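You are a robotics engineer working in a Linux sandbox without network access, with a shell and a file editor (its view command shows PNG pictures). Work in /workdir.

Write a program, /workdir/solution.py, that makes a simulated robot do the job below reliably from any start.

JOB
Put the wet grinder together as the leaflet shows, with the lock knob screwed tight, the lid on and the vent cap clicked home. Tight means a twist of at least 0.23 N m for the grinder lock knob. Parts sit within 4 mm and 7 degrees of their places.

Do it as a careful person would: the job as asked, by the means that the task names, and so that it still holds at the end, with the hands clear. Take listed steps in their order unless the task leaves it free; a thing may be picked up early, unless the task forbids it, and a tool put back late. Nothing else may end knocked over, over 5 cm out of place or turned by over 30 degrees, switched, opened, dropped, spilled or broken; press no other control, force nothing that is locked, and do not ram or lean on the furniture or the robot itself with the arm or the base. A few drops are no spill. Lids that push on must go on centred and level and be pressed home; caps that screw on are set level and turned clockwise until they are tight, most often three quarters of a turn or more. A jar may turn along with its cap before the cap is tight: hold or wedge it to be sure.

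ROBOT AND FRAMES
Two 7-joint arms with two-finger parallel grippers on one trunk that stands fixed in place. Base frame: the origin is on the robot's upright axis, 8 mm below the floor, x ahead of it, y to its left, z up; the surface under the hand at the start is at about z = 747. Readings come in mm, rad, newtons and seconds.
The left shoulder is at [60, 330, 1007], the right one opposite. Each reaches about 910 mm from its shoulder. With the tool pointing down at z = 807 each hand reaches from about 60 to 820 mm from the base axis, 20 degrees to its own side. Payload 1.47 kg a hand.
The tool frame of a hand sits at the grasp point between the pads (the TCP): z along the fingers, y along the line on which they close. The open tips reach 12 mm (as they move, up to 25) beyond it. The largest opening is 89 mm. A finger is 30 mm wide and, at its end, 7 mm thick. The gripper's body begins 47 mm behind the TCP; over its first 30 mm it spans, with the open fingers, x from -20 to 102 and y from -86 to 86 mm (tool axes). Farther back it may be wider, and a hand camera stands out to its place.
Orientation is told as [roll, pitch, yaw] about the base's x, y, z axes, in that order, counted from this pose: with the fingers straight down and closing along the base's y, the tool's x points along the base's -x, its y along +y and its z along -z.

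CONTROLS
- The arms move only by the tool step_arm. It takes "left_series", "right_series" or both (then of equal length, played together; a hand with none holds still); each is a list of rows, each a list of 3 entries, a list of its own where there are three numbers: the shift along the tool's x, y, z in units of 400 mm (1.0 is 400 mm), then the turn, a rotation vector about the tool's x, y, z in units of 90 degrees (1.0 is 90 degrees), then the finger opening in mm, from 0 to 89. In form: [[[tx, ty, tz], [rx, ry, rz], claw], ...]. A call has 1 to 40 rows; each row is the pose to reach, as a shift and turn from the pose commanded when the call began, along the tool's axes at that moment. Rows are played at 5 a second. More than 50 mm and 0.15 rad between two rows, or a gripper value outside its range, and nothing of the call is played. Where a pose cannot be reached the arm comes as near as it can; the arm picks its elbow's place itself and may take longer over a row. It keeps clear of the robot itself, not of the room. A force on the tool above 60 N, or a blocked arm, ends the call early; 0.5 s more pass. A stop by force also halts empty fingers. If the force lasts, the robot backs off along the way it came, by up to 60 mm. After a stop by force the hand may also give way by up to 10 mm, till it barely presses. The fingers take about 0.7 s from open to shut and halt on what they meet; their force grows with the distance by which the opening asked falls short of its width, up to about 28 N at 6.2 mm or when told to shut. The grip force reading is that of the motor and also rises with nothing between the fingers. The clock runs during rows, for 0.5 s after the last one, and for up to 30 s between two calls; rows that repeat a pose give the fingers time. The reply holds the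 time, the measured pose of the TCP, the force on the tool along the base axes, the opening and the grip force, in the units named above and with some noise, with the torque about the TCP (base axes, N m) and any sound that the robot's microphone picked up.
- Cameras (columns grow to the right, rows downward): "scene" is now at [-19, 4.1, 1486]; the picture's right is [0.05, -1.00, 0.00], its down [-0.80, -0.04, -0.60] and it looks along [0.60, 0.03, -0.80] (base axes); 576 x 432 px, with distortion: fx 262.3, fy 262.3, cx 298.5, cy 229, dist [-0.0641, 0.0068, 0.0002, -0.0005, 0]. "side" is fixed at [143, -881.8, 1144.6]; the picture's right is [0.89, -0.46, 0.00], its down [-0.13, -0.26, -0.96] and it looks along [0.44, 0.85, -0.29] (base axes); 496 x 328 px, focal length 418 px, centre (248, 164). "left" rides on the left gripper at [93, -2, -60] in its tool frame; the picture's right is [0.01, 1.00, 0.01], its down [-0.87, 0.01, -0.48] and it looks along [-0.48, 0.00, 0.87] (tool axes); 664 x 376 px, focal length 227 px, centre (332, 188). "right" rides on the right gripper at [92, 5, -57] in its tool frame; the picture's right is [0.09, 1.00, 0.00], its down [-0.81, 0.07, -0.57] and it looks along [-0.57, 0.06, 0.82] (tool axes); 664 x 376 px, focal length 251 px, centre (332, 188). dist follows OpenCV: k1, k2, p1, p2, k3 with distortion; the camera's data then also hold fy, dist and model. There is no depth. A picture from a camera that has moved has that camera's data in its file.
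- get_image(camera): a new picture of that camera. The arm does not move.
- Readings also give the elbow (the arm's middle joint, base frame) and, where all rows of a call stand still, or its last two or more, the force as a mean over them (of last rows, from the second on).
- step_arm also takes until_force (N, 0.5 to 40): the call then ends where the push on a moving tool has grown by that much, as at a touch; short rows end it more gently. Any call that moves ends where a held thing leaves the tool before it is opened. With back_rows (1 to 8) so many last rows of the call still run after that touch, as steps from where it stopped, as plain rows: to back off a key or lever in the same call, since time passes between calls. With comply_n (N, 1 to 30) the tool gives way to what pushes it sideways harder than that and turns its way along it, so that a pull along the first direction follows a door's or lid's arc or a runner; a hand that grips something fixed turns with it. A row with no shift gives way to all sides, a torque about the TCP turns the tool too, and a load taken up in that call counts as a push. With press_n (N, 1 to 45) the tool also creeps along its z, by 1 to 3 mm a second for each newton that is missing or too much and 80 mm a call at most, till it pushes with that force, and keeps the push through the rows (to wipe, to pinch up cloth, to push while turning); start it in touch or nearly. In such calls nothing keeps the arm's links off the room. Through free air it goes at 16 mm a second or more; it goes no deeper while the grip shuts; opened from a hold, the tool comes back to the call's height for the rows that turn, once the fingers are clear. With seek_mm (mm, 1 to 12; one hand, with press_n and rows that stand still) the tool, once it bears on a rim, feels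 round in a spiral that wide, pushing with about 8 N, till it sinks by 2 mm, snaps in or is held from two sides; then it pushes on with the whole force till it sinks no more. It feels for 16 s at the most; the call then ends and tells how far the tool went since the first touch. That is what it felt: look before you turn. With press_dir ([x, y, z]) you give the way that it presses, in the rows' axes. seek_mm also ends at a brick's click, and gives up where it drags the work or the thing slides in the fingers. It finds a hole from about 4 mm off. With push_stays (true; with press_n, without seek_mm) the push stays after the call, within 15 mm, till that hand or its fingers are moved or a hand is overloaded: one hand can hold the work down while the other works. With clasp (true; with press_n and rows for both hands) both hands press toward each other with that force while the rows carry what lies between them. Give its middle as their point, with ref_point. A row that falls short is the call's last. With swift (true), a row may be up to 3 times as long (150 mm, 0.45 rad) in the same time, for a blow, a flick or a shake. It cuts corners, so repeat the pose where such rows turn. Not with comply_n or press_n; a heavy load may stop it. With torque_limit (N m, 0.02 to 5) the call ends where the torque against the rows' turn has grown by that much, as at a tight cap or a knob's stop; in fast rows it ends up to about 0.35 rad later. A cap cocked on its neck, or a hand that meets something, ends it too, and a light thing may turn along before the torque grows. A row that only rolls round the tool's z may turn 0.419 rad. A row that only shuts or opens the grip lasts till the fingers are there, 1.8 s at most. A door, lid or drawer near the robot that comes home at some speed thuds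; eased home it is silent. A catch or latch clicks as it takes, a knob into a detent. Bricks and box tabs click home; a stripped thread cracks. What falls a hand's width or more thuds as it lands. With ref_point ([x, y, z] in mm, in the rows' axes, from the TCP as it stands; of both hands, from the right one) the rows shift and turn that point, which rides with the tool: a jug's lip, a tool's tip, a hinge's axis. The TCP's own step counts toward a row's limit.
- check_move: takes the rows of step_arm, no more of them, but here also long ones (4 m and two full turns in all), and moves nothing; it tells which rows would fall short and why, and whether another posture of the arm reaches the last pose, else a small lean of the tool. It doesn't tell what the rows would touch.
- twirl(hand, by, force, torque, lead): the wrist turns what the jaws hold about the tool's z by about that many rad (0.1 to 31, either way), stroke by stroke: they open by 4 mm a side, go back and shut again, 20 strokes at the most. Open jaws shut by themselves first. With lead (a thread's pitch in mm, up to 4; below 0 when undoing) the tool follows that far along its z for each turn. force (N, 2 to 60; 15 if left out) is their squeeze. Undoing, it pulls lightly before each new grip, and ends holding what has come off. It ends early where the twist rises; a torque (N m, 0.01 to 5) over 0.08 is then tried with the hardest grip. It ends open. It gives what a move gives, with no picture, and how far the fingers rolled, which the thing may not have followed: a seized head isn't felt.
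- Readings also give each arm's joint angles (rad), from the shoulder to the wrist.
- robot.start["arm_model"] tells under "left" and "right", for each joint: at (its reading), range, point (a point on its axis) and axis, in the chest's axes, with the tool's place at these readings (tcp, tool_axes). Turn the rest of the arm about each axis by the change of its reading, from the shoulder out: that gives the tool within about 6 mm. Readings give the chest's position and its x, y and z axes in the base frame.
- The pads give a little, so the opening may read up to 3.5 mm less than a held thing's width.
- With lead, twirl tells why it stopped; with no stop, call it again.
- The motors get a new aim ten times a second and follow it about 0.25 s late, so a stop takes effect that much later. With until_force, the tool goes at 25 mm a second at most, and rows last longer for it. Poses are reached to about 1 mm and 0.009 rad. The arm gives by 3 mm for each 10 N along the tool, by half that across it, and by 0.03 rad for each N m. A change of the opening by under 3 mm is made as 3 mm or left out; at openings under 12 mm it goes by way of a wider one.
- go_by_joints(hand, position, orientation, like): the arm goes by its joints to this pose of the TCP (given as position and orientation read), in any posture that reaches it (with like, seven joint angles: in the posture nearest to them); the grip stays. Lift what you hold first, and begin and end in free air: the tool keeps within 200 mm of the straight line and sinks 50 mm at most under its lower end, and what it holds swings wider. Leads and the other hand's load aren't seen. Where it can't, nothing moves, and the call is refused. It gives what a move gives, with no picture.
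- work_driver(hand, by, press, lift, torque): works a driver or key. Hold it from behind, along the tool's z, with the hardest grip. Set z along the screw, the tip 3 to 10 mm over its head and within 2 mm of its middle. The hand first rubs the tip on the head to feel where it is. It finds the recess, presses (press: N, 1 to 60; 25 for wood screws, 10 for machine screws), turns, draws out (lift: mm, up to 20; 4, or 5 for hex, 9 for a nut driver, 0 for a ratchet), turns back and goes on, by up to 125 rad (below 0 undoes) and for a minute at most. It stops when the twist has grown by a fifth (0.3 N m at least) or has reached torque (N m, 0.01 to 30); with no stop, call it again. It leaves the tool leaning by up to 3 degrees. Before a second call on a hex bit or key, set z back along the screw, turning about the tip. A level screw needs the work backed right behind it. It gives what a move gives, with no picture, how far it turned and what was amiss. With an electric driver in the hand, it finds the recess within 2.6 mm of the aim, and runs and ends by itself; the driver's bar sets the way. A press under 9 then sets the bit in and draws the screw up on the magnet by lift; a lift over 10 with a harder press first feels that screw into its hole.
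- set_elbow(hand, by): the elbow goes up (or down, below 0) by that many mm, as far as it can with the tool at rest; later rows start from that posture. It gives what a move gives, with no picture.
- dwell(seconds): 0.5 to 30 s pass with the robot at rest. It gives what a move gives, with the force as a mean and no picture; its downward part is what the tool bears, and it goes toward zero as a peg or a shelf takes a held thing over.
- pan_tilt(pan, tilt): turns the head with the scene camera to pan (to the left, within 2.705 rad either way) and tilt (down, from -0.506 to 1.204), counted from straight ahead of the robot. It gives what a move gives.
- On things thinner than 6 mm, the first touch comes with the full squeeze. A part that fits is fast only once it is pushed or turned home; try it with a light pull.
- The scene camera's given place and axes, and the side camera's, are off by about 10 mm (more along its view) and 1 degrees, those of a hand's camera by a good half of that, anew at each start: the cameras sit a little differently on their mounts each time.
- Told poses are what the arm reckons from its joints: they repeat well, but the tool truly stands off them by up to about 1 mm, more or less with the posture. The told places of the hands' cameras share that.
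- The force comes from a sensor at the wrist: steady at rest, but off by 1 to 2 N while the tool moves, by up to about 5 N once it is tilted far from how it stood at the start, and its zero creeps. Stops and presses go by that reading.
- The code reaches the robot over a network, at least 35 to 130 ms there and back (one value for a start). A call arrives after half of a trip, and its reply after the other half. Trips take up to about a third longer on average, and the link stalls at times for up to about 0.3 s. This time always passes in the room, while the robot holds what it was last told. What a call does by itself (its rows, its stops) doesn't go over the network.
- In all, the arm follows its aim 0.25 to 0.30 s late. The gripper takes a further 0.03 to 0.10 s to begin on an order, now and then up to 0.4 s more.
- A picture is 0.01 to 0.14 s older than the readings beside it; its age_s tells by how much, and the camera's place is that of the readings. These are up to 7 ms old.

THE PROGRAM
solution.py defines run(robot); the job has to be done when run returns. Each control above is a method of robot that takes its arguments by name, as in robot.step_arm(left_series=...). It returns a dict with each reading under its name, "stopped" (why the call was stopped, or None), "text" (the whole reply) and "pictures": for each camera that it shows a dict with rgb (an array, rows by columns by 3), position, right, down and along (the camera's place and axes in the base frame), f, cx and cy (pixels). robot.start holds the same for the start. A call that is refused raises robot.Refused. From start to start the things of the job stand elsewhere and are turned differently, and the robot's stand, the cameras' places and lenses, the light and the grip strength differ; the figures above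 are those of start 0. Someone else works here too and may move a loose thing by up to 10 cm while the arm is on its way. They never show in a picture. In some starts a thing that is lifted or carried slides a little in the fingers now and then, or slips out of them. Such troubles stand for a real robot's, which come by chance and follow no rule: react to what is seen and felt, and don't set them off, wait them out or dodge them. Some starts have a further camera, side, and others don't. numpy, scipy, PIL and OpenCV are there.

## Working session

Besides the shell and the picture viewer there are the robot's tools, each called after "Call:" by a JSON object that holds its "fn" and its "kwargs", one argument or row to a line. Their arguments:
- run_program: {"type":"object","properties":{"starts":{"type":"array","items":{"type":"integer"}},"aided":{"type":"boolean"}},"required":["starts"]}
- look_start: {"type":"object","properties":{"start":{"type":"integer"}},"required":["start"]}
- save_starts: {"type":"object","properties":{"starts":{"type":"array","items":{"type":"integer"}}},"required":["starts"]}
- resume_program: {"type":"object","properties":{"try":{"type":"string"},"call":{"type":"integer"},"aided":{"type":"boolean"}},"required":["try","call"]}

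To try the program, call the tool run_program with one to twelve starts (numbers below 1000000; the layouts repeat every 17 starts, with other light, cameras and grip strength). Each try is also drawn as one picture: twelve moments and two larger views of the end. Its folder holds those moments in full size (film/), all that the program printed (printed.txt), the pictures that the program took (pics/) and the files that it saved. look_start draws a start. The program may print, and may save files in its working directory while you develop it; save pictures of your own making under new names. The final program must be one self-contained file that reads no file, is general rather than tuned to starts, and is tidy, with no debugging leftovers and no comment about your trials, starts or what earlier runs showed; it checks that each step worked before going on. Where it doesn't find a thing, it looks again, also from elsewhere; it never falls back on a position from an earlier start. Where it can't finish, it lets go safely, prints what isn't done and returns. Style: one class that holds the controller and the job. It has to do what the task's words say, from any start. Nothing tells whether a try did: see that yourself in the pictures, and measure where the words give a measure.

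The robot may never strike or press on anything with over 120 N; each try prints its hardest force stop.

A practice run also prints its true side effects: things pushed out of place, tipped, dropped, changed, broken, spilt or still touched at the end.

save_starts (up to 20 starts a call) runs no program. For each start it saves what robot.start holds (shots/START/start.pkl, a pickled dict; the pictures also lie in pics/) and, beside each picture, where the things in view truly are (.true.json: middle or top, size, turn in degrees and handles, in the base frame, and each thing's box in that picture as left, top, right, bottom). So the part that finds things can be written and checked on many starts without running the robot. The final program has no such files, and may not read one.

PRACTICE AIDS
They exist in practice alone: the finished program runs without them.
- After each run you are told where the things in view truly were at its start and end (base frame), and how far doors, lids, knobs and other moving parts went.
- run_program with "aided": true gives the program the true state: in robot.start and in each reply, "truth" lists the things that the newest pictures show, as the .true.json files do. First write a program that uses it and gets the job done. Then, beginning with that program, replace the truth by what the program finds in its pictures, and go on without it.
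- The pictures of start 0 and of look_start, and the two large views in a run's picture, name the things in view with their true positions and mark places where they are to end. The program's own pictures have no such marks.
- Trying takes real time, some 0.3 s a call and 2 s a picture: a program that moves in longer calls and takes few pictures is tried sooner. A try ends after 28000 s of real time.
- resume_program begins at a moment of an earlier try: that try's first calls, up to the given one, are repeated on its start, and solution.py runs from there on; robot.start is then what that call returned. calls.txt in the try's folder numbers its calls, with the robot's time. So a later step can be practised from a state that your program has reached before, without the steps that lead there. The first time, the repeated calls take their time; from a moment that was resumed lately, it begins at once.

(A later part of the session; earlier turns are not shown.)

```bash
cd /workdir && ls && wc -l src/*.py && cat src/a_geometry.py
```

```text
__pycache__
ba.py
build.py
core.py
dev.py
dev_old.py
e1.py
e2.py
e3.py
e4.py
e5.py
e6.py
e7.py
ed.py
fake.py
final.py
geo.py
k2.py
kin.py
lg.sh
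mont.py
noscrew.txt
o1.txt
off.py
ov.py
ov2.py
pics
rect.py
runs
shots
sl.py
sm.sh
solution.py
src
st.py
start0
sv.py
t1.py
t10.py
t11.py
t12.py
t13.py
t14.py
t15.py
t16.py
t2.py
t20.py
t21.py
t22.py
t23.py
t24.py
t25.py
t26.py
t27.py
t28.py
t29.py
t3.py
t30.py
t31.py
t32.py
t33.py
t34.py
t35.py
t36.py
t37.py
t38.py
t39.py
t4.py
t40.py
t41.py
t42.py
t43.py
t5.py
t6.py
t7.py
t8.py
t9.py
tmp.pkl
tplan.py
tr.py
truthlib.py
v
vlib.py
xlib.py
  357 src/a_geometry.py
  389 src/b_vision.py
  273 src/c_arm.py
  230 src/d_sight.py
  476 src/e_job.py
 1725 total
"""Puts a wet grinder together with two arms and their hand cameras.

Lengths are in mm, angles in degrees, forces in N, and poses are 4 x 4 matrices.
Sizes of the grinder are nominal: they are multiplied by a scale that is measured.
The grinder's frame has its origin where the shaft's axis meets the work board,
x away from its front, y away from the motor tower and z up. A part's frame sits
in the middle of its bounding box, with z up as it is mounted.
"""
import itertools
from dataclasses import dataclass, field
from functools import lru_cache
from types import SimpleNamespace as Record

import cv2
import numpy as np
from scipy.optimize import least_squares
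from scipy.sparse.csgraph import dijkstra
from scipy.spatial.transform import Rotation

HANDS = ("left", "right")
PLAN, UP = np.eye(3)[:2], np.eye(3)[2]
WIDE_OPEN, GENTLE, FIRM, TIGHT = 89.0, 7.0, 44.0, 0.42
ROOMY, GRAZING = 1.5, -3.0
LENS = np.array([93.0, 0.0, -59.0])
ROUGH_BOARD, CELL, PLAIN = 753.0, 3.0, 0.1

TABLE, DECK, TOWER_TOP, SOCKET_TOP = -11.3, 51.0, 126.0, 134.0
ROUND_TOP, FLATS_TOP, RIM_TOP, SHAFT_TOP = 152.0, 163.0, 172.3, 218.0
SOCKET_Y = -145.5

# What stands fast in the grinder's frame, as prisms: middle, half sizes, top and corner radius.
FIXTURES = (
    (-81, -35, 900, 1500, TABLE, 0), (-80.2, -37.5, 198, 377, 0, 0),
    (240, -25, 105, 230, 70, 0), (260, -25, 85, 230, 160, 0), (285, -25, 60, 230, 260, 0),
    (0, -46.9, 94, 145.5, DECK, 25), (0, SOCKET_Y, 78, 41, TOWER_TOP, 8), (-3, SOCKET_Y, 79, 41, TOWER_TOP - 10, 8),
    (0, SOCKET_Y, 21.3, 21.3, SOCKET_TOP, 21.3), (0, 0, 7.5, 7.5, FLATS_TOP, 7.5), (0, 0, 3.8, 3.8, SHAFT_TOP, 3.8),
    (-161, -130.5, 28, 9, 13, 0), (-161, -84, 28, 9, 13, 0), (-159, 4, 24, 18, 7, 0), (-159, 101, 24, 18, 7, 0),
)
GROUND, BOARD_ONLY, LEAFLET, CRADLES, THINGS = slice(0, 2), slice(1, 2), slice(2, 5), slice(11, 15), slice(2, None)


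@dataclass
class Kind:
    """What is known of one kind of part."""

    half: tuple             # half sizes
    seat: float             # height of its middle when it is mounted
    hover: float            # height from which it is lowered
    gates: tuple            # heights at which it enters something
    lean: float             # the best lean of the hand that holds it
    dips: tuple             # how deep the fingertips reach from its middle, the best first
    slack: float            # how far above its seat it may be let go if it sticks
    shorts: tuple = (0,)    # heights above its seat from which it slides home by itself
    early: float = 3        # the cost of letting go at the highest of these
    sway: float = 6         # how far it is twisted to and fro under a push
    period: float = 1       # the turn after which it looks the same
    push: float = GENTLE    # the hardest push while it is held
    spare: float = 14       # how much wider than the part the fingers open
    blur: float = 0         # how much too high it may seem on its seat


@dataclass(eq=False)
class Part:
    """What is known of one part at this moment."""

    kind: str
    fastenings: int                               # how many more times it is to be screwed or pressed
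    pose: np.ndarray = None
    slot: float = 0
    done: bool = False
    setbacks: int = 0
    decoys: list = field(default_factory=list)    # poses at which it was looked for in vain
    tried: list = field(default_factory=list)     # hands and tool poses of the present attempt
    misses: list = field(default_factory=list)    # those of attempts that failed


KINDS = {
    "seal": Kind((16.9, 16.9, 5.65), 56.8, 240, (223.6, 168.6), 52, (-4,), 95, (0, 70), sway=10, push=22),
    "coupling": Kind((23.5, 23.5, 8.5), 71.0, 243, (226.5, 171.5), 38, (-6.5,), 75, (0, 12, 24, 36, 48, 60), period=30),
    "drum": Kind((88.4, 88.4, 46.1), 125.3, 280, (264.1, 209.1), 32, (-8,), 30, sway=4),
    "bush": Kind((20.7, 20.7, 5.65), 104.0, 240, (223.6, 155.0), 35, (-4,), 48, (14, 21, 28, 36, 45), blur=22),
    "holder": Kind((27.7, 27.7, 27.3), 136.9, 262, (245.3, 200.0, 176.0, 145.0), 30, (0,), 5, sway=3, period=180),
    "stone": Kind((27.2, 31.0, 31.0), 129.2, 218, (171.5,), 5, (-9, -5), 32, (0, 6, 12, 18, 24, 30), 11, sway=2, period=360),
    "wiper": Kind((30.0, 5.65, 31.5), 132.6, 219, (184.0,), 15, (8, 19), 38, (0, 8, 16, 24, 31, 36), 4.5, sway=2, period=360, spare=8),
    "keeper": Kind((27.2, 27.2, 5.2), 169.2, 240, (223.2,), 30, (-3.7,), 35),
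    "spring": Kind((8.5, 8.5, 10.35), 184.7, 245, (228.4,), 28, (-7, 2), 20, (0, 8), blur=9),
    "collar": Kind((13.1, 13.1, 5.2), 200.3, 240, (223.2,), 26, (-3.7,), 10, blur=4),
    "knob": Kind((16.9, 16.9, 12.2), 217.3, 247, (230.2,), 28, (-8,), 11, sway=0, period=45),
    "lid": Kind((91.0, 91.0, 21.6), 185.0, 262, (222.0, 190.0), 32, (9,), 2.5, sway=4, push=10),
    "vent": Kind((23.5, 23.5, 7.5), 137.2, 160, (141.5,), 15, (-3,), 3, sway=3, blur=4),
}

# How parts can topple, as turns about their own axes.
TOPPLED = {"holder": [("x", 90), ("y", 90)], "stone": [("y", -90)],
           "wiper": [("x", side * angle) for side in (1, -1) for angle in (7, 18, 28, 38, 50, 72, 90)]}

# Holds for a part that lies on its side or is hemmed in: width, side, lean, and where the fingers' foremost corner is.
SIDE_HOLDS = {
    "wiper": [(54.5, 90 * side, lean, (2.75, 3 * side, z)) for side in (1, -1) for lean, z in ((32, 25), (45, 27), (55, 29), (90, 48))],
    "spring": [(17, 0, 45, (7, 0, 8)), (17, 0, 57, (7, 0, 10)), (17, 0, 90, (7, 0, 15))],
}

# The leaflet's steps, and the sides of the holder that take a part, as angles.
STEPS = ("seal", "coupling", "drum", "bush", "holder", "stone", "stone", "wiper", "wiper",
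         "keeper", "spring", "collar", "knob", "vent", "lid")
SLOTS = {"stone": (90, -90), "wiper": (0, 180)}
FASTENINGS = {"knob": 1, "vent": 3}
SEARCH_ORDER = ("drum", "wiper", "wiper", "keeper", "bush", "seal", "lid", "holder", "stone", "stone",
                "coupling", "vent", "knob", "collar", "spring")

# How far a fit may move a part: shifts, turns and scale.
LEVEL, LEANING, TILTED = (5, 5, 0, 0, 0, 8, 0), (5, 5, 0, 1, 0, 8, 0), (5, 5, 1.5, 5, 5, 8, 0)
DEBUG = []


def first(items):
    return items[0]


def pose(rotation=np.eye(3), position=(0, 0, 0)):
    matrix = np.eye(4)
    matrix[:3, :3], matrix[:3, 3] = rotation, position
    return matrix


def shift(x=0.0, y=0.0, z=0.0):
    return pose(position=(x, y, z))


def turn(axis, angle):
    return pose(Rotation.from_euler(axis, angle, degrees=True).as_matrix())


def about(axis, angle):
    """A turn about an upright axis."""
    return shift(*axis[:2]) @ turn("z", angle) @ shift(*-axis[:2])


def inverse(frame):
    return pose(frame[:3, :3].T, -frame[:3, :3].T @ frame[:3, 3])


def poses_between(start, goal, shares):
    """Poses on the straight way from one pose to another."""
    step = inverse(start) @ goal
    twist = Rotation.from_matrix(step[:3, :3]).as_rotvec()
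    return np.array([start @ pose(Rotation.from_rotvec(twist * k).as_matrix(), step[:3, 3] * k) for k in shares])


def apply(frames, points):
    """Points of one frame, or of each of a stack of frames, in the outer frame."""
    return points @ np.swapaxes(frames[..., :3, :3], -1, -2) + frames[..., None, :3, 3]


def unit(vectors):
    return vectors / np.maximum(np.linalg.norm(vectors, axis=-1, keepdims=True), 1e-9)


def angle_between(a, b):
    return np.degrees(np.arccos(np.clip(unit(a) @ unit(b), -1, 1)))


def distance(a, b):
    return np.linalg.norm(a[:3, 3] - b[:3, 3])


def aside(a, b):
    """The level distance between two poses."""
    return np.linalg.norm(a[:2, 3] - b[:2, 3])


def plumb(a, b):
    """Whether one pose lies straight above or below another."""
    return np.allclose(a[:2], b[:2])


def heading(frame):
    return np.degrees(np.arctan2(frame[1, 0], frame[0, 0]))


def tilt(frame):
    return angle_between(frame[:3, 2], UP)


def attitude(azimuth, lean):
    """A hand that points down, its camera toward the azimuth and its wrist leaning back."""
    return turn("z", azimuth) @ turn("y", -lean) @ turn("x", 180)


def circle(radius, z, count):
    angles = (np.arange(count) + 0.5) * 2 * np.pi / count
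    return np.c_[radius * np.cos(angles), radius * np.sin(angles), np.full(count, z)]


def box_points(low, high, spacing):
    axes = [np.linspace(a, b, int(np.ceil(abs(b - a) / spacing)) + 1) for a, b in zip(low, high)]
    grid = np.stack(np.meshgrid(*axes), -1).reshape(-1, 3)
    return grid[(np.isclose(grid, low) | np.isclose(grid, high)).any(1)]


def tip_reach(opening):
    """How far the fingertips stand beyond the tool's origin."""
    return np.sqrt(54.9 ** 2 - (opening / 2 - 9) ** 2) - 29.9


def finger_pieces(opening):
    """Points on the convex pieces of both fingers, in the tool's frame."""
    y, z = opening / 2, tip_reach(opening)
    knuckle = np.array([0, y + 51 - opening * 0.11, z - 66 - opening * 0.18])
    link = np.linspace((0, y + 15, z - 43), knuckle, 9)
    pieces = [box_points((-15, y, z - 50), (15, y + 7, z), 5.1),
              box_points((-8, y + 7, z - 38), (8, y + 13, z - 13), 6.3),
              box_points((-15, y + 8, z - 56), (15, y + 18, z - 38), 7.6),
              np.vstack([link + (10, 0, 0), link, link - (10, 0, 0)])]
    return pieces + [piece * (1, -1, 1) for piece in pieces]


@lru_cache(maxsize=None)
def hand_points(opening):
    """Points on the skin of a hand with its camera, in the tool's frame."""
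    body = box_points((-1, -52, -150), (1, 52, -45), 8)
    body = np.vstack([body * (k, 1, 1) for k in (1, 0.6, 0.2)])
    body = body[(abs(body[:, 0]) == 1) | (body[:, 2] == -45) | (abs(body[:, 1]) == 52)]
    taper = (-45 - body[:, 2]) / 105
    body[:, 0] *= np.where(body[:, 0] > 0, 30 + 8 * taper, 20 + 18 * taper)
    camera = apply(shift(93, 0, -78) @ turn("y", -32), box_points((-19, -20, -17), (19, 20, 17), 8))
    strut = np.vstack([np.linspace((38, k, -113), (82, k, -86), 9) for k in (-7, 0, 7)])
    back = box_points((-58, -17, -118), (-30, 17, -80), 8)
    palm = box_points((-20, -20, -45), (30, 20, -45), 4)
    return np.vstack([*finger_pieces(opening), body, palm, camera, strut, back]).astype(np.float32)


def prism(frame, half_x, half_y, top, corner=0.0, wall=None):
    """An upright obstacle with a rounded rectangle as its plan, hollow if it has a wall."""
    angle = np.radians(heading(frame))
    axes = np.array([[np.cos(angle), -np.sin(angle)], [np.sin(angle), np.cos(angle)]])
    return Record(middle=frame[:2, 3].copy(), axes=axes, half=np.array([half_x, half_y]),
                  top=top, corner=corner, wall=wall)


def gaps(points, solids, most=60.0):
    """Each point's distance from the nearest solid, negative inside it."""
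    flat = points.reshape(-1, 3)
    result = np.full(len(flat), most)
    for solid in solids:
        near = np.flatnonzero(flat[:, 2] < solid.top + most)
        plan = abs((flat[near, :2] - solid.middle) @ solid.axes) - solid.half
        close = np.maximum(plan[:, 0], plan[:, 1]) < most
        near, (u, v) = near[close], plan[close].T + solid.corner
        side = np.hypot(np.maximum(u, 0), np.maximum(v, 0)) + np.minimum(np.maximum(u, v), 0) - solid.corner
        if solid.wall:
            side = abs(side + solid.wall / 2) - solid.wall / 2
        above = flat[near, 2] - solid.top
        gap = np.hypot(np.maximum(side, 0), np.maximum(above, 0)) + np.minimum(np.maximum(side, above), 0)
        result[near] = np.minimum(result[near], gap)
    return result.reshape(points.shape[:-1])


def forward(arm, joints):
    """Tool poses, joint points and joint axes for rows of joint angles."""
    count = len(joints)
    rotation, offset = np.tile(np.eye(3), (count, 1, 1)), np.zeros((count, 3))
    points, axes = [], []
    for point, axis, angles in zip(arm.points, arm.axes, (joints - arm.at).T):
        points.append(rotation @ point + offset)
        axes.append(rotation @ axis)
        cross, angles = np.cross(np.eye(3), axis), angles[:, None, None]
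        rotation = rotation @ (np.eye(3) + np.sin(angles) * cross + (1 - np.cos(angles)) * (cross @ cross))
        offset = points[-1] - rotation @ point
    frames = np.tile(np.eye(4), (count, 1, 1))
    frames[:, :3, :3], frames[:, :3, 3] = rotation, offset
    return frames @ arm.tool, np.stack(points, 1), np.stack(axes, 1)


def postures(arm, goals):
    """Elbow-up joint angles for tool poses, and whether each pose is well within reach."""
    goals = np.reshape(goals, (-1, 4, 4))
    flange = goals[:, :3, 3] - 247 * goals[:, :3, 2] - arm.points[0]
    bearing = np.arctan2(flange[:, 1], flange[:, 0])
    roll = (bearing - np.arctan2(goals[:, 0, 1], -goals[:, 1, 1]) + np.pi) % (2 * np.pi) - np.pi
    joints = np.tile([0, 0, 0, 1.9, 0, 0.9, 0], (len(goals), 1))
    joints[:, [0, 6]] = np.sign(arm.axes[0, 2]) * np.c_[bearing, roll]
    low, high = arm.limits[:, 0] + (0.2, 0.2, 0.2, 0.45, 0.2, 0.2, 0.2), arm.limits[:, 1] - 0.2
    relax = np.array([0.04, 0, 0.4, 0, 0.12, 0, 0.03])
    for step in range(34):
        frames, points, axes = forward(arm, joints)
        twist = Rotation.from_matrix(goals[:, :3, :3] @ frames[:, :3, :3].transpose(0, 2, 1))
        error = np.c_[(goals[:, :3, 3] - frames[:, :3, 3]) / 300, twist.as_rotvec()]
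        columns = np.concatenate([np.cross(axes, frames[:, None, :3, 3] - points) / 300, axes], 2)
        jacobian = columns.transpose(0, 2, 1)
        drift = -relax * joints * (step < 24)
        wanted = error[..., None] - jacobian @ drift[..., None]
        change = drift + (columns @ np.linalg.solve(jacobian @ columns + 0.002 * np.eye(6), wanted))[..., 0]
        joints = np.clip(joints + change / np.maximum(1, abs(change).max(1, keepdims=True) / 0.4), low, high)
    return joints, np.linalg.norm(error, axis=1) < 0.002


def symmetries(kind):
    """The turns that leave a part as it was."""
    if kind == "wiper":
        return np.array([pose()])
    if kind == "holder":
        return np.array([pose(), turn("z", 180)])
    if kind == "stone":
        return np.array([turn("x", angle) for angle in range(-180, 180, 6)])
    return np.array([turn("z", angle) for angle in range(-180, 180, 15)])


def grasps(kind, scale):
    """Ways to hold a part: the tool's pose in the part's frame, the width, the side it is held from and a cost."""
    spec = KINDS[kind]
    width = {"drum": 22.0, "lid": 51.0}.get(kind, 2 * spec.half[1]) * scale
    sides = {"holder": ((0, 0), (90, 0)),
             "stone": ((0, -2), (0, 5), (180, -6), (180, -14)),
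             "wiper": ((0, -4), (0, -14), (180, -6), (180, -16))}.get(kind, ((0, 0),))
    found = []
    for (side, along), lean, dip in itertools.product(sides, sorted({spec.lean, *range(-30, 65, 5)}), spec.dips):
        sign = 1 if lean >= 0 else -1
        rise = min(5.0, 0.22 * (spec.half[2] - dip))
        behind = sign * min(15.0, rise / max(np.tan(np.radians(abs(lean))), 1e-6))
        corner = shift(along * scale, 0, dip * scale) @ turn("z", side) @ shift(-behind)
        tool = corner @ attitude(0, lean) @ shift(sign * 15, 0, -tip_reach(width))
        cost = ((lean - spec.lean) / 15) ** 2 + abs(along + 4) / 20 + 2 * (dip != spec.dips[0])
        found.append(Record(tool=tool, width=width, side=side, cost=cost))
    for across, side, lean, corner in SIDE_HOLDS.get(kind, ()):
        tool = shift(*np.multiply(corner, scale)) @ attitude(side, lean) @ shift(-15, 0, -tip_reach(across * scale))
        found.append(Record(tool=tool, width=across * scale, side=side, cost=12))
    return found


def toppled(kind, frame):
    return abs(frame[2, 0]) > 0.5 if kind == "stone" else tilt(frame) > 15


def righted(kind, frame):
    """A pose without the slight lean of a wiper, which the fingers take out as they shut on its top."""
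    if kind != "wiper" or tilt(frame) > 10:
        return frame
    return shift(*apply(frame, 25 * UP)[0, :2], frame[2, 3]) @ turn("z", heading(frame))


def mismatch(kind, a, b):
    """How far two poses of a part differ, counting a degree as half a millimetre."""
    axes = {"stone": [0], "wiper": [0, 2], "holder": [0, 2]}.get(kind, [2])
    return max(distance(a, b), *(angle_between(a[:3, k], b[:3, k]) / 2 for k in axes))


def unspun(kind, frame, earlier):
    """A pose of a round part without its spin against an earlier pose."""
    if kind in ("holder", "wiper"):
        return frame
    axis = 0 if kind == "stone" else 2
    return pose(Rotation.align_vectors(frame[:3, axis], earlier[:3, axis])[0].as_matrix() @ earlier[:3, :3], frame[:3, 3])


class Setback(Exception):
    """A step did not work."""
```

```bash
cd /workdir && cat src/e_job.py
```

```text
    # Choosing a grasp

    def part(self, kind):
        return next(part for part in self.parts if part.kind == kind)

    def loose(self, kind):
        return [part for part in self.parts if part.kind == kind and not part.done]

    def seat(self, part, slot=None):
        """The pose of a part once it is mounted, in its own slot of the holder or in another."""
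        height, slot = KINDS[part.kind].seat, part.slot if slot is None else slot
        if part.kind in SLOTS:
            radius = {"stone": 46.5, "wiper": 48.4}[part.kind] * self.scale
            holder = self.part("holder").pose
            return shift(*holder[:2, 3], self.level(height)) @ turn("z", heading(holder) + slot + 90) @ shift(-radius)
        return self.place(y=SOCKET_Y if part.kind == "vent" else 0, z=height) @ turn("z", 90)

    def seated(self, part):
        return mismatch(part.kind, part.pose, self.seat(part)) < 3

    def options(self, arm, part, frame, holds, rise, sway=0):
        """For each hold the tool poses that it allows with the part at a frame, and what they cost the arm."""
        solids = self.solids(without=part)
        tools = frame @ symmetries(part.kind) @ np.array([hold.tool for hold in holds])[:, None]
        costs = np.where(tools[..., 2, 2] < -0.35, 0, np.inf)
        sways = np.array([about(frame[:3, 3], angle) for angle in {-sway, sway}])
        for move in (*sways, shift(z=rise)):
            some = np.isfinite(costs)
            if some.any():
                costs[some] = np.maximum(costs[some], self.strain(arm, move @ tools[some], solids))
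        for hand, missed in part.misses:
            costs += (hand == arm.name) * (0.5 + 3 * (np.einsum("...ij,ij", tools[..., :3, :3], missed[:3, :3]) > 2.9))
        return [Record(tools=poses, costs=cost, width=hold.width, solids=solids, sways=sways)
                for poses, cost, hold in zip(tools, costs, holds)]

    def cheapest(self, option, spare, shorts=(0,), bound=np.inf, early=3):
        """The best of an option's tool poses that leaves the hand room: its cost, the pose, and the height short of it."""
        best, opening = Record(cost=np.inf), min(option.width + spare, WIDE_OPEN)
        for k in np.argsort(option.costs):
            if option.costs[k] >= min(bound, best.cost):
                break
            raised = np.array([shift(z=short) for short in shorts]) @ option.tools[k]
            room = np.min([self.clearance(sway @ raised, opening, option.solids[THINGS]) for sway in option.sways], 0)
            ground = np.minimum(*(self.clearance(raised, width, option.solids[GROUND]) for width in (option.width, opening)))
            costs = option.costs[k] + early * np.array(shorts) / max(*shorts, 1) + np.maximum(0, 8 - room) ** 2 / 15
            costs[(room < self.margin) | (ground < 0)] = np.inf
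            if costs.min() < best.cost:
                best = Record(cost=costs.min(), tool=option.tools[k], short=shorts[costs.argmin()])
        return best

    def plan(self, part, source, target, mounting=True, like=None):
        """The best arm and hold to take a part from one pose to another, or None.

        With like, an earlier plan, only its arm and holds from its side are considered.
        """
        spec = KINDS[part.kind]
        rise, sway, shorts = ((spec.hover - spec.seat) * self.scale, spec.sway, spec.shorts) if mounting else (50, 0, (0,))
        holds = [hold for hold in grasps(part.kind, self.scale) if not like or hold.side == like.hold.side]
        choices = [(hold.cost + takes.costs.min() + gives.costs.min(), arm, hold, takes, gives)
                   for arm in ([like.arm] if like else self.arms.values())
                   for hold, takes, gives in zip(holds, self.options(arm, part, source, holds, 50),
                                                 self.options(arm, part, target, holds, rise, sway))]
        best, bound = None, np.inf
        for least, arm, hold, takes, gives in sorted(choices, key=first):
            if least >= bound:
                break
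            take = self.cheapest(takes, spec.spare, bound=bound - hold.cost - gives.costs.min())
            if take.cost < np.inf:
                give = self.cheapest(gives, 6, shorts, bound - hold.cost - take.cost, spec.early)
                if hold.cost + take.cost + give.cost < bound:
                    bound = hold.cost + take.cost + give.cost
                    best = Record(cost=bound, arm=arm, hold=hold, take=take, give=give, target=target)
        return best

    def stopover(self, part, seat):
        """A plan that puts a part on a free spot of the board, from where it can be mounted.

        A wiper topples easily, so the same fingers best stay round it: the plan then holds the onward plan.
        """
        half, axis = np.array(KINDS[part.kind].half) * self.scale, abs(part.pose[2, :3]).argmax()
        stances = [shift(z=half[2])]
        if axis != 2:
            square = Rotation.align_vectors(UP * np.sign(part.pose[2, axis]), part.pose[:3, axis])[0].as_matrix()
            stances.insert(0, pose(square @ part.pose[:3, :3], half[axis] * UP))
        spots = np.array([self.place(x, y) for x in range(-245, -130, 22) for y in range(-360, 300, 22)])
        places = spots[:, :3, 3] + 2 * UP
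        merit = gaps(places, self.solids(without=part)[THINGS], 90.0)
        merit -= 0.1 * np.hypot(places[:, 0] - 430, 0.3 * (places[:, 1] - part.pose[1, 3]))
        for _ in range(5 if self.plan(part, shift(z=150) @ seat, seat) else 0):
            k, found = merit.argmax(), []
            merit[np.linalg.norm(places - places[k], axis=1) < 90] = -np.inf
            for yaw, stance in itertools.product(range(0, 360, 45), stances):
                plan = self.plan(part, part.pose, spots[k] @ turn("z", yaw) @ stance, mounting=False)
                if plan:
                    tippy = part.kind == "wiper" and stance[2, 2] == 1
                    plan.onward = tippy and self.plan(part, plan.target, seat, like=plan)
                    onward = plan.onward or self.plan(part, plan.target, seat)
                    if onward:
                        found.append((plan.cost + onward.cost + 30 * (tippy and not plan.onward), plan))
            if found:
                return min(found, key=first)[1]
        self.margin = GRAZING
        raise Setback(f"no hold takes the {part.kind} to its place")

    def choose(self, kind):
        """The part for a step, with its slot set.

        Of two alike, one that is at its seat, has toppled or stands outside its cradle goes first.
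        """
        parts = [part for part in self.loose(kind) if part.pose is not None] or self.loose(kind)[:1]
        if kind not in SLOTS or parts[0].pose is None:
            return parts[0]
        taken = [part.slot for part in self.parts if part.kind == kind and part.done]
        pairs = [(part, slot) for part in parts for slot in SLOTS[kind] if slot not in taken]
        pairs = [(part, slot) for part, slot in pairs if aside(part.pose, self.seat(part, slot)) < 20] or pairs
        plans = [len(pairs) > 1 and self.plan(part, part.pose, self.seat(part, slot)) for part, slot in pairs]
        costs = np.array([plan.cost if plan else 100.0 for plan in plans])
        cradled = gaps(np.array([part.pose[:3, 3] * (1, 1, 0) for part, _ in pairs]), self.solids()[CRADLES]) < -3
        costs += 0.9 * costs[::-1] + 5 * cradled + [30 * part.setbacks - 50 * toppled(kind, part.pose) for part, _ in pairs]
        part, slot = pairs[costs.argmin()]
        part.slot = slot
        return part

    # Feeling the way down

    def press(self, arm, goal, limit, axis, sway):
        """Pushes down to the height of a pose with a limited force. Tells how far the tool sank.

        The tool gives way sideways and sways about an upright axis, which takes the friction off.
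        """
        top = height = self.tool(arm.name)[2, 3]
        drift, depth, stalls = arm.aim[:2, 3] - goal[:2, 3], 2.0, 0
        for count in range(40):
            middle = shift(*drift, height - depth - goal[2, 3]) @ goal
            angles = sway * np.array([0.5, 1, 0.3, -0.3, -1, -0.5, 0]) if sway and count else [0, 0]
            played = self.follow(arm, [about(axis, angle) @ middle for angle in angles])
            force = self.reading(arm, "ft_force") - arm.bias
            sunk, height = height - self.tool(arm.name)[2, 3], self.tool(arm.name)[2, 3]
            stalls = stalls + 1 if (force[2] > 0.85 * limit or depth == 23) and sunk < 0.4 else 0
            if not played or height < goal[2, 3] + 0.5 or stalls == 2 or (force[2] < 1.2 and top - height > 1.5):
                break
            drift = np.clip(drift + np.clip(force[:2] / 8, -1, 1), -4, 4)
            depth = min(depth + min(3 + force[2] / 8, (limit - force[2]) / 1.8), 23,
                        height - goal[2, 3] + 1 + min(force[2], limit) / 1.5)
        self.glide(arm, pose(goal[:3, :3], self.tool(arm.name)[:3, 3]), speed=40)
        return top - height if played else 0

    def search(self, arm, goal):
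        """Taps round the spot where the held part is stuck until it sinks. Tells whether it did."""
        stuck = arm.aim
        for x, y, _ in np.vstack([circle(1.0, 0, 6), circle(2.0, 0, 10)]):
            self.glide(arm, shift(x, y, 1.5) @ stuck, speed=10, until_force=6)
            depth = max(goal[2, 3], stuck[2, 3] - 3)
            self.glide(arm, pose(goal[:3, :3], (*arm.aim[:2, 3], depth)), speed=6, until_force=3)
            if self.tool(arm.name)[2, 3] < stuck[2, 3] - 1.3:
                return True
        self.glide(arm, shift(z=1) @ stuck, speed=10, until_force=6)
        return False

    def lower(self, arm, final, short):
        """Lowers the held part, slowly near its gates, to the tool's final pose or so far short of it.

        Tells whether it got far enough to be let go.
        """
        spec, seat = KINDS[arm.held.kind], final[2, 3]
        gates = [seat + (gate - spec.seat) * self.scale for gate in (*spec.gates, spec.seat)]
        goal = shift(z=short or -8) @ final
        for _ in range(40):
            height = arm.aim[2, 3]
            if height < goal[2, 3] + 0.5:
                return True
            near = [gate - 4 for gate in gates if gate - 3.5 < height <= gate + 3.5]
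            end = max([goal[2, 3]] + (near or [gate + 3 for gate in gates if gate + 3.5 < height]))
            if self.glide(arm, pose(goal[:3, :3], (*arm.aim[:2, 3], end)), speed=7 if near else 25, until_force=3):
                continue
            if arm.aim[2, 3] < seat + min(spec.slack, 8) and spec.push <= GENTLE:
                return True
            sunk = self.press(arm, goal, spec.push, (goal @ arm.hold)[:3, 3], spec.sway)
            if arm.aim[2, 3] < seat + (spec.slack if sunk < 1 else min(spec.slack, 8)):
                return True
            if sunk < 1 and not self.search(arm, goal):
                break
        return False

    # Handling

    def seize(self, arm, part, hold):
        """Shuts the fingers on a part."""
        if abs(self.grip(arm, hold.width - 10) - hold.width + 1) > 4.5:
            raise Setback(f"the fingers missed the {part.kind}")
        arm.held, arm.hold, arm.width = part, inverse(hold.tool), hold.width
        arm.source = arm.aim @ arm.hold

    def lift(self, arm):
        self.nudge(arm, 14 * UP, speed=35)
        self.nudge(arm, 40 * UP, speed=100)
        self.note(arm, arm.held, "lifted")

    def release(self, arm):
        """Opens the fingers a little and draws the hand up."""
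        part, arm.held = arm.held, None
        if part:
            part.pose = self.tool(arm.name) @ arm.hold
        self.grip(arm, self.reading(arm, "opening") + 7)
        self.nudge(arm, 20 * UP, speed=25, until_force=6)
        self.rise(arm)

    def set_down(self, arm, frame):
        """Stands the held part at a pose on the board or the table."""
        tool = frame @ inverse(arm.hold)
        self.travel(arm, shift(z=45) @ tool)
        if self.glide(arm, shift(z=10) @ tool, speed=25, until_force=3):
            self.glide(arm, shift(z=-8) @ tool, speed=8, until_force=2.5)

    def reach_down(self, arm, part, take):
        """Lowers the open fingers round a part."""
        if not self.glide(arm, shift(z=4) @ take, speed=25, until_force=3):
            raise Setback(f"the fingers met something at the {part.kind}")
        if not self.glide(arm, take, speed=10, until_force=3):
            self.nudge(arm, UP)

    def unmoved(self, arm, part, planned, leeway):
        """Looks at a part from close by. Tells whether it lies about as it was thought to."""
        if not self.sight(part, self.picture(arm)):
            part.decoys.append(part.pose)
            raise Setback(f"the {part.kind} is not where it was")
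        return mismatch(part.kind, planned, part.pose) < leeway

    def pick(self, part, seat):
        """Picks a part up for its seat, as it is last seen from close by. Gives the plan."""
        for leeway in (3, 4, 5, 7):
            plan, planned = self.plan(part, part.pose, seat) or self.stopover(part, seat), part.pose
            arm, grasp = plan.arm, inverse(planned) @ plan.take.tool
            part.tried = [(arm.name, plan.take.tool), (arm.name, plan.give.tool)]
            opening = plan.hold.width + KINDS[part.kind].spare
            self.glide(arm, arm.aim, claw=max(opening, 60))
            self.travel(arm, shift(z=50) @ plan.take.tool)
            if self.unmoved(arm, part, planned, leeway):
                self.glide(arm, shift(z=25) @ unspun(part.kind, part.pose, planned) @ grasp, speed=60, claw=opening, wait=1)
                if self.unmoved(arm, part, planned, leeway):
                    self.reach_down(arm, part, unspun(part.kind, part.pose, planned) @ grasp)
                    self.seize(arm, part, plan.hold)
                    self.lift(arm)
                    return plan
            self.rise(arm)
        raise Setback(f"the {part.kind} does not stay in one place")

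    def fetch(self, part, seat):
        """Gets a part into a hand in a hold that suits its seat, changing the hold on the board if need be."""
        for _ in range(3):
            plan = self.pick(part, seat)
            if plan.target is seat:
                return plan
            arm = plan.arm
            self.set_down(arm, plan.give.tool @ arm.hold)
            arm.held, part.pose = None, plan.target
            if plan.onward:
                self.grip(arm, plan.hold.width + 4)
                self.glide(arm, plan.onward.take.tool, speed=30, wait=1)
                self.note(arm, part, "pivoted")
                self.seize(arm, part, plan.onward.hold)
                self.lift(arm)
                return plan.onward
            self.release(arm)
        raise Setback(f"no hold suits the {part.kind}")

    def carry(self, plan):
        """Takes the held part over its seat, with a look at both. Gives the tool's pose with the part seated."""
        arm, kind, holder = plan.arm, plan.arm.held.kind, self.part("holder")
        rise = (KINDS[kind].hover - KINDS[kind].seat) * self.scale
        turned = inverse(plan.target) @ plan.give.tool @ inverse(plan.hold.tool)
        back = -35 * unit(np.cross(UP, plan.give.tool[:3, 1]))
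        lookout = self.reachable(arm, [shift(*share * back[:2], rise + more) @ plan.give.tool
                                       for share in (1, 0) for more in (30, 15, 0)])
        self.travel(arm, lookout)
        view = self.picture(arm)
        self.sight_held(arm, view)
        if kind != "drum":
            self.sight_base([view], 4)
        if kind in SLOTS and not self.sight(holder, view, 2 * PLAIN):
            for view in self.looks(arm, (holder.pose[:3, 3], 240, 0, 5)):
                self.sight(holder, view, 2 * PLAIN)
            self.travel(arm, lookout)
        final = self.seat(arm.held) @ turned @ inverse(arm.hold)
        self.glide(arm, self.reachable(arm, [shift(z=rise + more) @ final for more in (30, 20, 10, 0)]))
        self.glide(arm, shift(z=rise) @ final, speed=80, wait=2)
        arm.bias = self.reading(arm, "ft_force")
        self.note(arm, arm.held, "hover")
        return final

    def put_on(self, part):
        """Fetches a part and lowers it onto its seat. Gives the arm, which still holds it."""
        plan = self.fetch(part, self.seat(part))
        for _ in range(2):
            if self.lower(plan.arm, self.carry(plan), plan.give.short):
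                return plan.arm
            self.rise(plan.arm)
        raise Setback(f"the {part.kind} sticks above its place")

    def come_over(self, part, seat, holds, spare, shorts=(0,)):
        """Brings the hand that suits best over a seat. Gives the arm, the hold and its pose at the seat."""
        spec = KINDS[part.kind]
        rise = (spec.hover - spec.seat) * self.scale
        best, bound = None, np.inf
        for arm in self.arms.values():
            for hold, gives in zip(holds, self.options(arm, part, seat, holds, rise, spec.sway)):
                extra = hold.cost + distance(arm.aim, seat) / 500
                give = self.cheapest(gives, spare, shorts, bound - extra)
                if give.cost + extra < bound:
                    best, bound = (arm, hold, give), give.cost + extra
        if not best:
            self.margin = GRAZING
            raise Setback(f"no hand gets at the {part.kind}")
        arm, hold, give = best
        self.travel(arm, shift(z=rise) @ give.tool)
        self.grip(arm, hold.width + spare)
        arm.bias = self.reading(arm, "ft_force")
        return arm, hold, give

    def work_down(self, part, seat):
        """Takes a new hold of a part that is on its way to its seat and lowers it. Gives the arm."""
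        height = part.pose[2, 3] - seat[2, 3]
        shorts = [short for short in KINDS[part.kind].shorts if short <= height - 8] or [0]
        arm, hold, give = self.come_over(part, seat, grasps(part.kind, self.scale), 8, shorts)
        self.glide(arm, shift(z=min(height + 25, arm.aim[2, 3] - give.tool[2, 3])) @ give.tool, speed=70)
        self.reach_down(arm, part, shift(z=height + 1) @ give.tool)
        self.seize(arm, part, hold)
        self.lower(arm, give.tool, give.short)
        return arm

    def click(self, arm, force):
        """Pushes down, aiming toward the shoulder because the arm gives outward. Tells whether something snapped in."""
        way = unit(0.22 * unit((arm.points[0] - arm.aim[:3, 3]) * (1, 1, 0)) - UP)
        self.glide(arm, arm.aim, wait=11, press_n=force, press_dir=(way @ arm.aim[:3, :3]).tolist())
        return "snap" in self.state["heard"]

    def push_home(self, part):
        """Presses a part onto its seat with the fingertips, firmly if it is to click, and notes how high it stands."""
        top, seat = KINDS[part.kind].half[2] * self.scale, self.seat(part)
        holds = [Record(tool=shift(z=top) @ attitude(side, lean) @ shift(15, 0, -tip_reach(0)),
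                        width=0, cost=((lean - 20) / 15) ** 2) for lean in range(5, 50, 5) for side in (0, 180)]
        arm, _, give = self.come_over(part, seat, holds, 0)
        if self.glide(arm, shift(z=12) @ give.tool, speed=25, until_force=3):
            self.glide(arm, shift(z=-8) @ give.tool, speed=8, until_force=2.5)
        if arm.aim[2, 3] > give.tool[2, 3] + 2.5:
            self.press(arm, shift(z=-8) @ give.tool, GENTLE, seat[:3, 3], 0)
        if part.fastenings:
            part.fastenings = 0 if self.click(arm, 0.6 * FIRM) or self.click(arm, FIRM) else part.fastenings - 1
        part.pose = shift(z=self.tool(arm.name)[2, 3] - give.tool[2, 3]) @ seat
        self.note(arm, part, f"pushed {(part.pose - seat)[2, 3]:.1f} {part.fastenings}")
        self.nudge(arm, (15 + 45 * (part.kind == "vent")) * UP, speed=60, wait=1)
        arm.aim = self.tool(arm.name)
        self.rise(arm)

    def twist(self, arm, axis):
        """The torque on the tool about an upright axis, in N m."""
        lever = (self.tool(arm.name)[:3, 3] - axis) / 1000
        return self.reading(arm, "torque")[2] + np.cross(lever, self.reading(arm, "ft_force") - arm.bias)[2]

    def strokes(self, arm, knob, axis):
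        """The pose from which the hand best turns the knob, and the angle of a stroke: whole lobes of it."""
        angles = np.arange(-150, 151, 10)
        tools = np.array([about(axis, angle) @ shift(z=-6) @ arm.aim for angle in angles])
        solids = self.solids(without=knob)
        bad = ~np.isfinite(self.strain(arm, tools, solids)) | (self.clearance(tools, arm.width + 9, solids[LEAFLET]) < 12)
        low = max([-160, *angles[bad & (angles < 0)]]) + 35
        high = min([160, *angles[bad & (angles > 0)]]) - 10
        stroke = np.clip(45 * ((high - low) // 45), 45, 135)
        self.note(arm, knob, f"range {low} {high} stroke {stroke}")
        return about(axis, np.clip(stroke / 2, low + stroke, high)) @ arm.aim, stroke

    def screw(self, arm):
        """Turns the knob, which stands on the thread, clockwise stroke by stroke until it is tight.

        The knob drags the holder through its play on the shaft, so a small turn back centres that again.
        """
        knob, axis, entry, hard = arm.held, self.base[:3, 3], arm.aim, 0
        knob.pose, arm.held = self.tool(arm.name) @ arm.hold, None
        start, stroke = self.strokes(arm, knob, axis)
        self.nudge(arm, -2.5 * UP)
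        self.orbit(arm, axis, heading(start @ inverse(arm.aim)))
        self.orbit(arm, axis, -stroke, torque_limit=TIGHT)
        self.nudge(arm, 2 * UP)
        for _ in range(int(9 * 360 / stroke)):
            self.glide(arm, arm.aim, claw=arm.width + 9)
            self.orbit(arm, axis, heading(start @ inverse(arm.aim)))
            arm.aim, start = self.tool(arm.name), shift(z=-stroke / 360) @ start
            self.glide(arm, start, wait=1)
            zero = self.twist(arm, axis)
            if abs(self.grip(arm, 0) - arm.width) > 4:
                raise Setback("the knob came off the thread")
            stopped = not self.orbit(arm, axis, -stroke, stroke / 360, torque_limit=TIGHT)
            twists = [0, self.twist(arm, axis) - zero]
            while stopped and len(twists) < 8 and min(twists[-2:]) < TIGHT:
                self.orbit(arm, axis, -4, wait=2)
                twists.append(self.twist(arm, axis) - zero)
            hard += max(twists) > 0.75 * TIGHT
            if max(twists) > 0.2: self.note(arm, knob, f"twists {np.round(twists, 2)}")
            if min(twists[-2:]) > TIGHT or hard == 3:
                self.orbit(arm, axis, 14, wait=1)
                self.grip(arm, arm.width + 9)
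                self.orbit(arm, axis, heading(entry @ inverse(arm.aim)))
                return
        raise Setback("the knob does not get tight")

    # The job

    def back_off(self):
        """Puts back what a hand holds and draws the hands into free air."""
        for arm in self.arms.values():
            if arm.held:
                self.rise(arm)
                self.set_down(arm, arm.source)
            if self.reading(arm, "opening") > arm.claw + 2:
                self.release(arm)
            self.rise(arm)

    def advance(self, part):
        """Does the next thing that a part needs. Tells whether it is known to be in place.

        A stone hardly shows against the drum's floor, so for it the height that the hand feels counts.
        """
        if self.seated(part) and not part.fastenings:
            return True
        if not (part.kind == "vent" and self.seated(part)):
            threaded = aside(part.pose, self.seat(part)) < 4 and part.kind not in ("vent", "lid")
            arm = self.work_down(part, self.seat(part)) if threaded else self.put_on(part)
            if part.kind == "knob":
                self.screw(arm)
                part.fastenings = 0
            self.release(arm)
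        if part.kind == "vent" or (part.kind == "stone" and not self.seated(part)):
            self.push_home(part)
        return part.kind == "stone" and -6 < (part.pose - self.seat(part))[2, 3] < 3.5

    def mount(self, kind):
        """Works on one step of the leaflet until a look shows that it is done."""
        self.margin = ROOMY
        part = self.choose(kind)
        for attempt in range(10):
            try:
                if attempt or part.pose is None:
                    self.back_off()
                    self.locate(part)
                    part = self.choose(kind)
                if self.advance(part):
                    part.pose, part.done = self.seat(part), True
                    return
            except Setback as setback:
                print(f"Trying again: {setback}.")
                part.misses, part.tried, part.setbacks = part.misses + part.tried, [], part.setbacks + 1
                self.trace("SETBACK", str(setback))
        raise Setback(f"the {kind} could not be put on")

    def work(self):
        """Does the whole job, and leaves the hands empty and clear whatever comes of it."""
        steps = list(STEPS)
        try:
            self.survey()
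            while steps:
                self.mount(steps[0])
                steps.pop(0)
            print("The grinder is put together.")
        except Setback as setback:
            print(f"Stopped because {setback}. Not done: {', '.join(steps)}.")
        try:
            self.back_off()
            for arm in self.arms.values():
                self.travel(arm, arm.rest)
        except Setback as setback:
            print(f"The hands stay where they are: {setback}.")


def run(robot):
    Assembler(robot).work()
```

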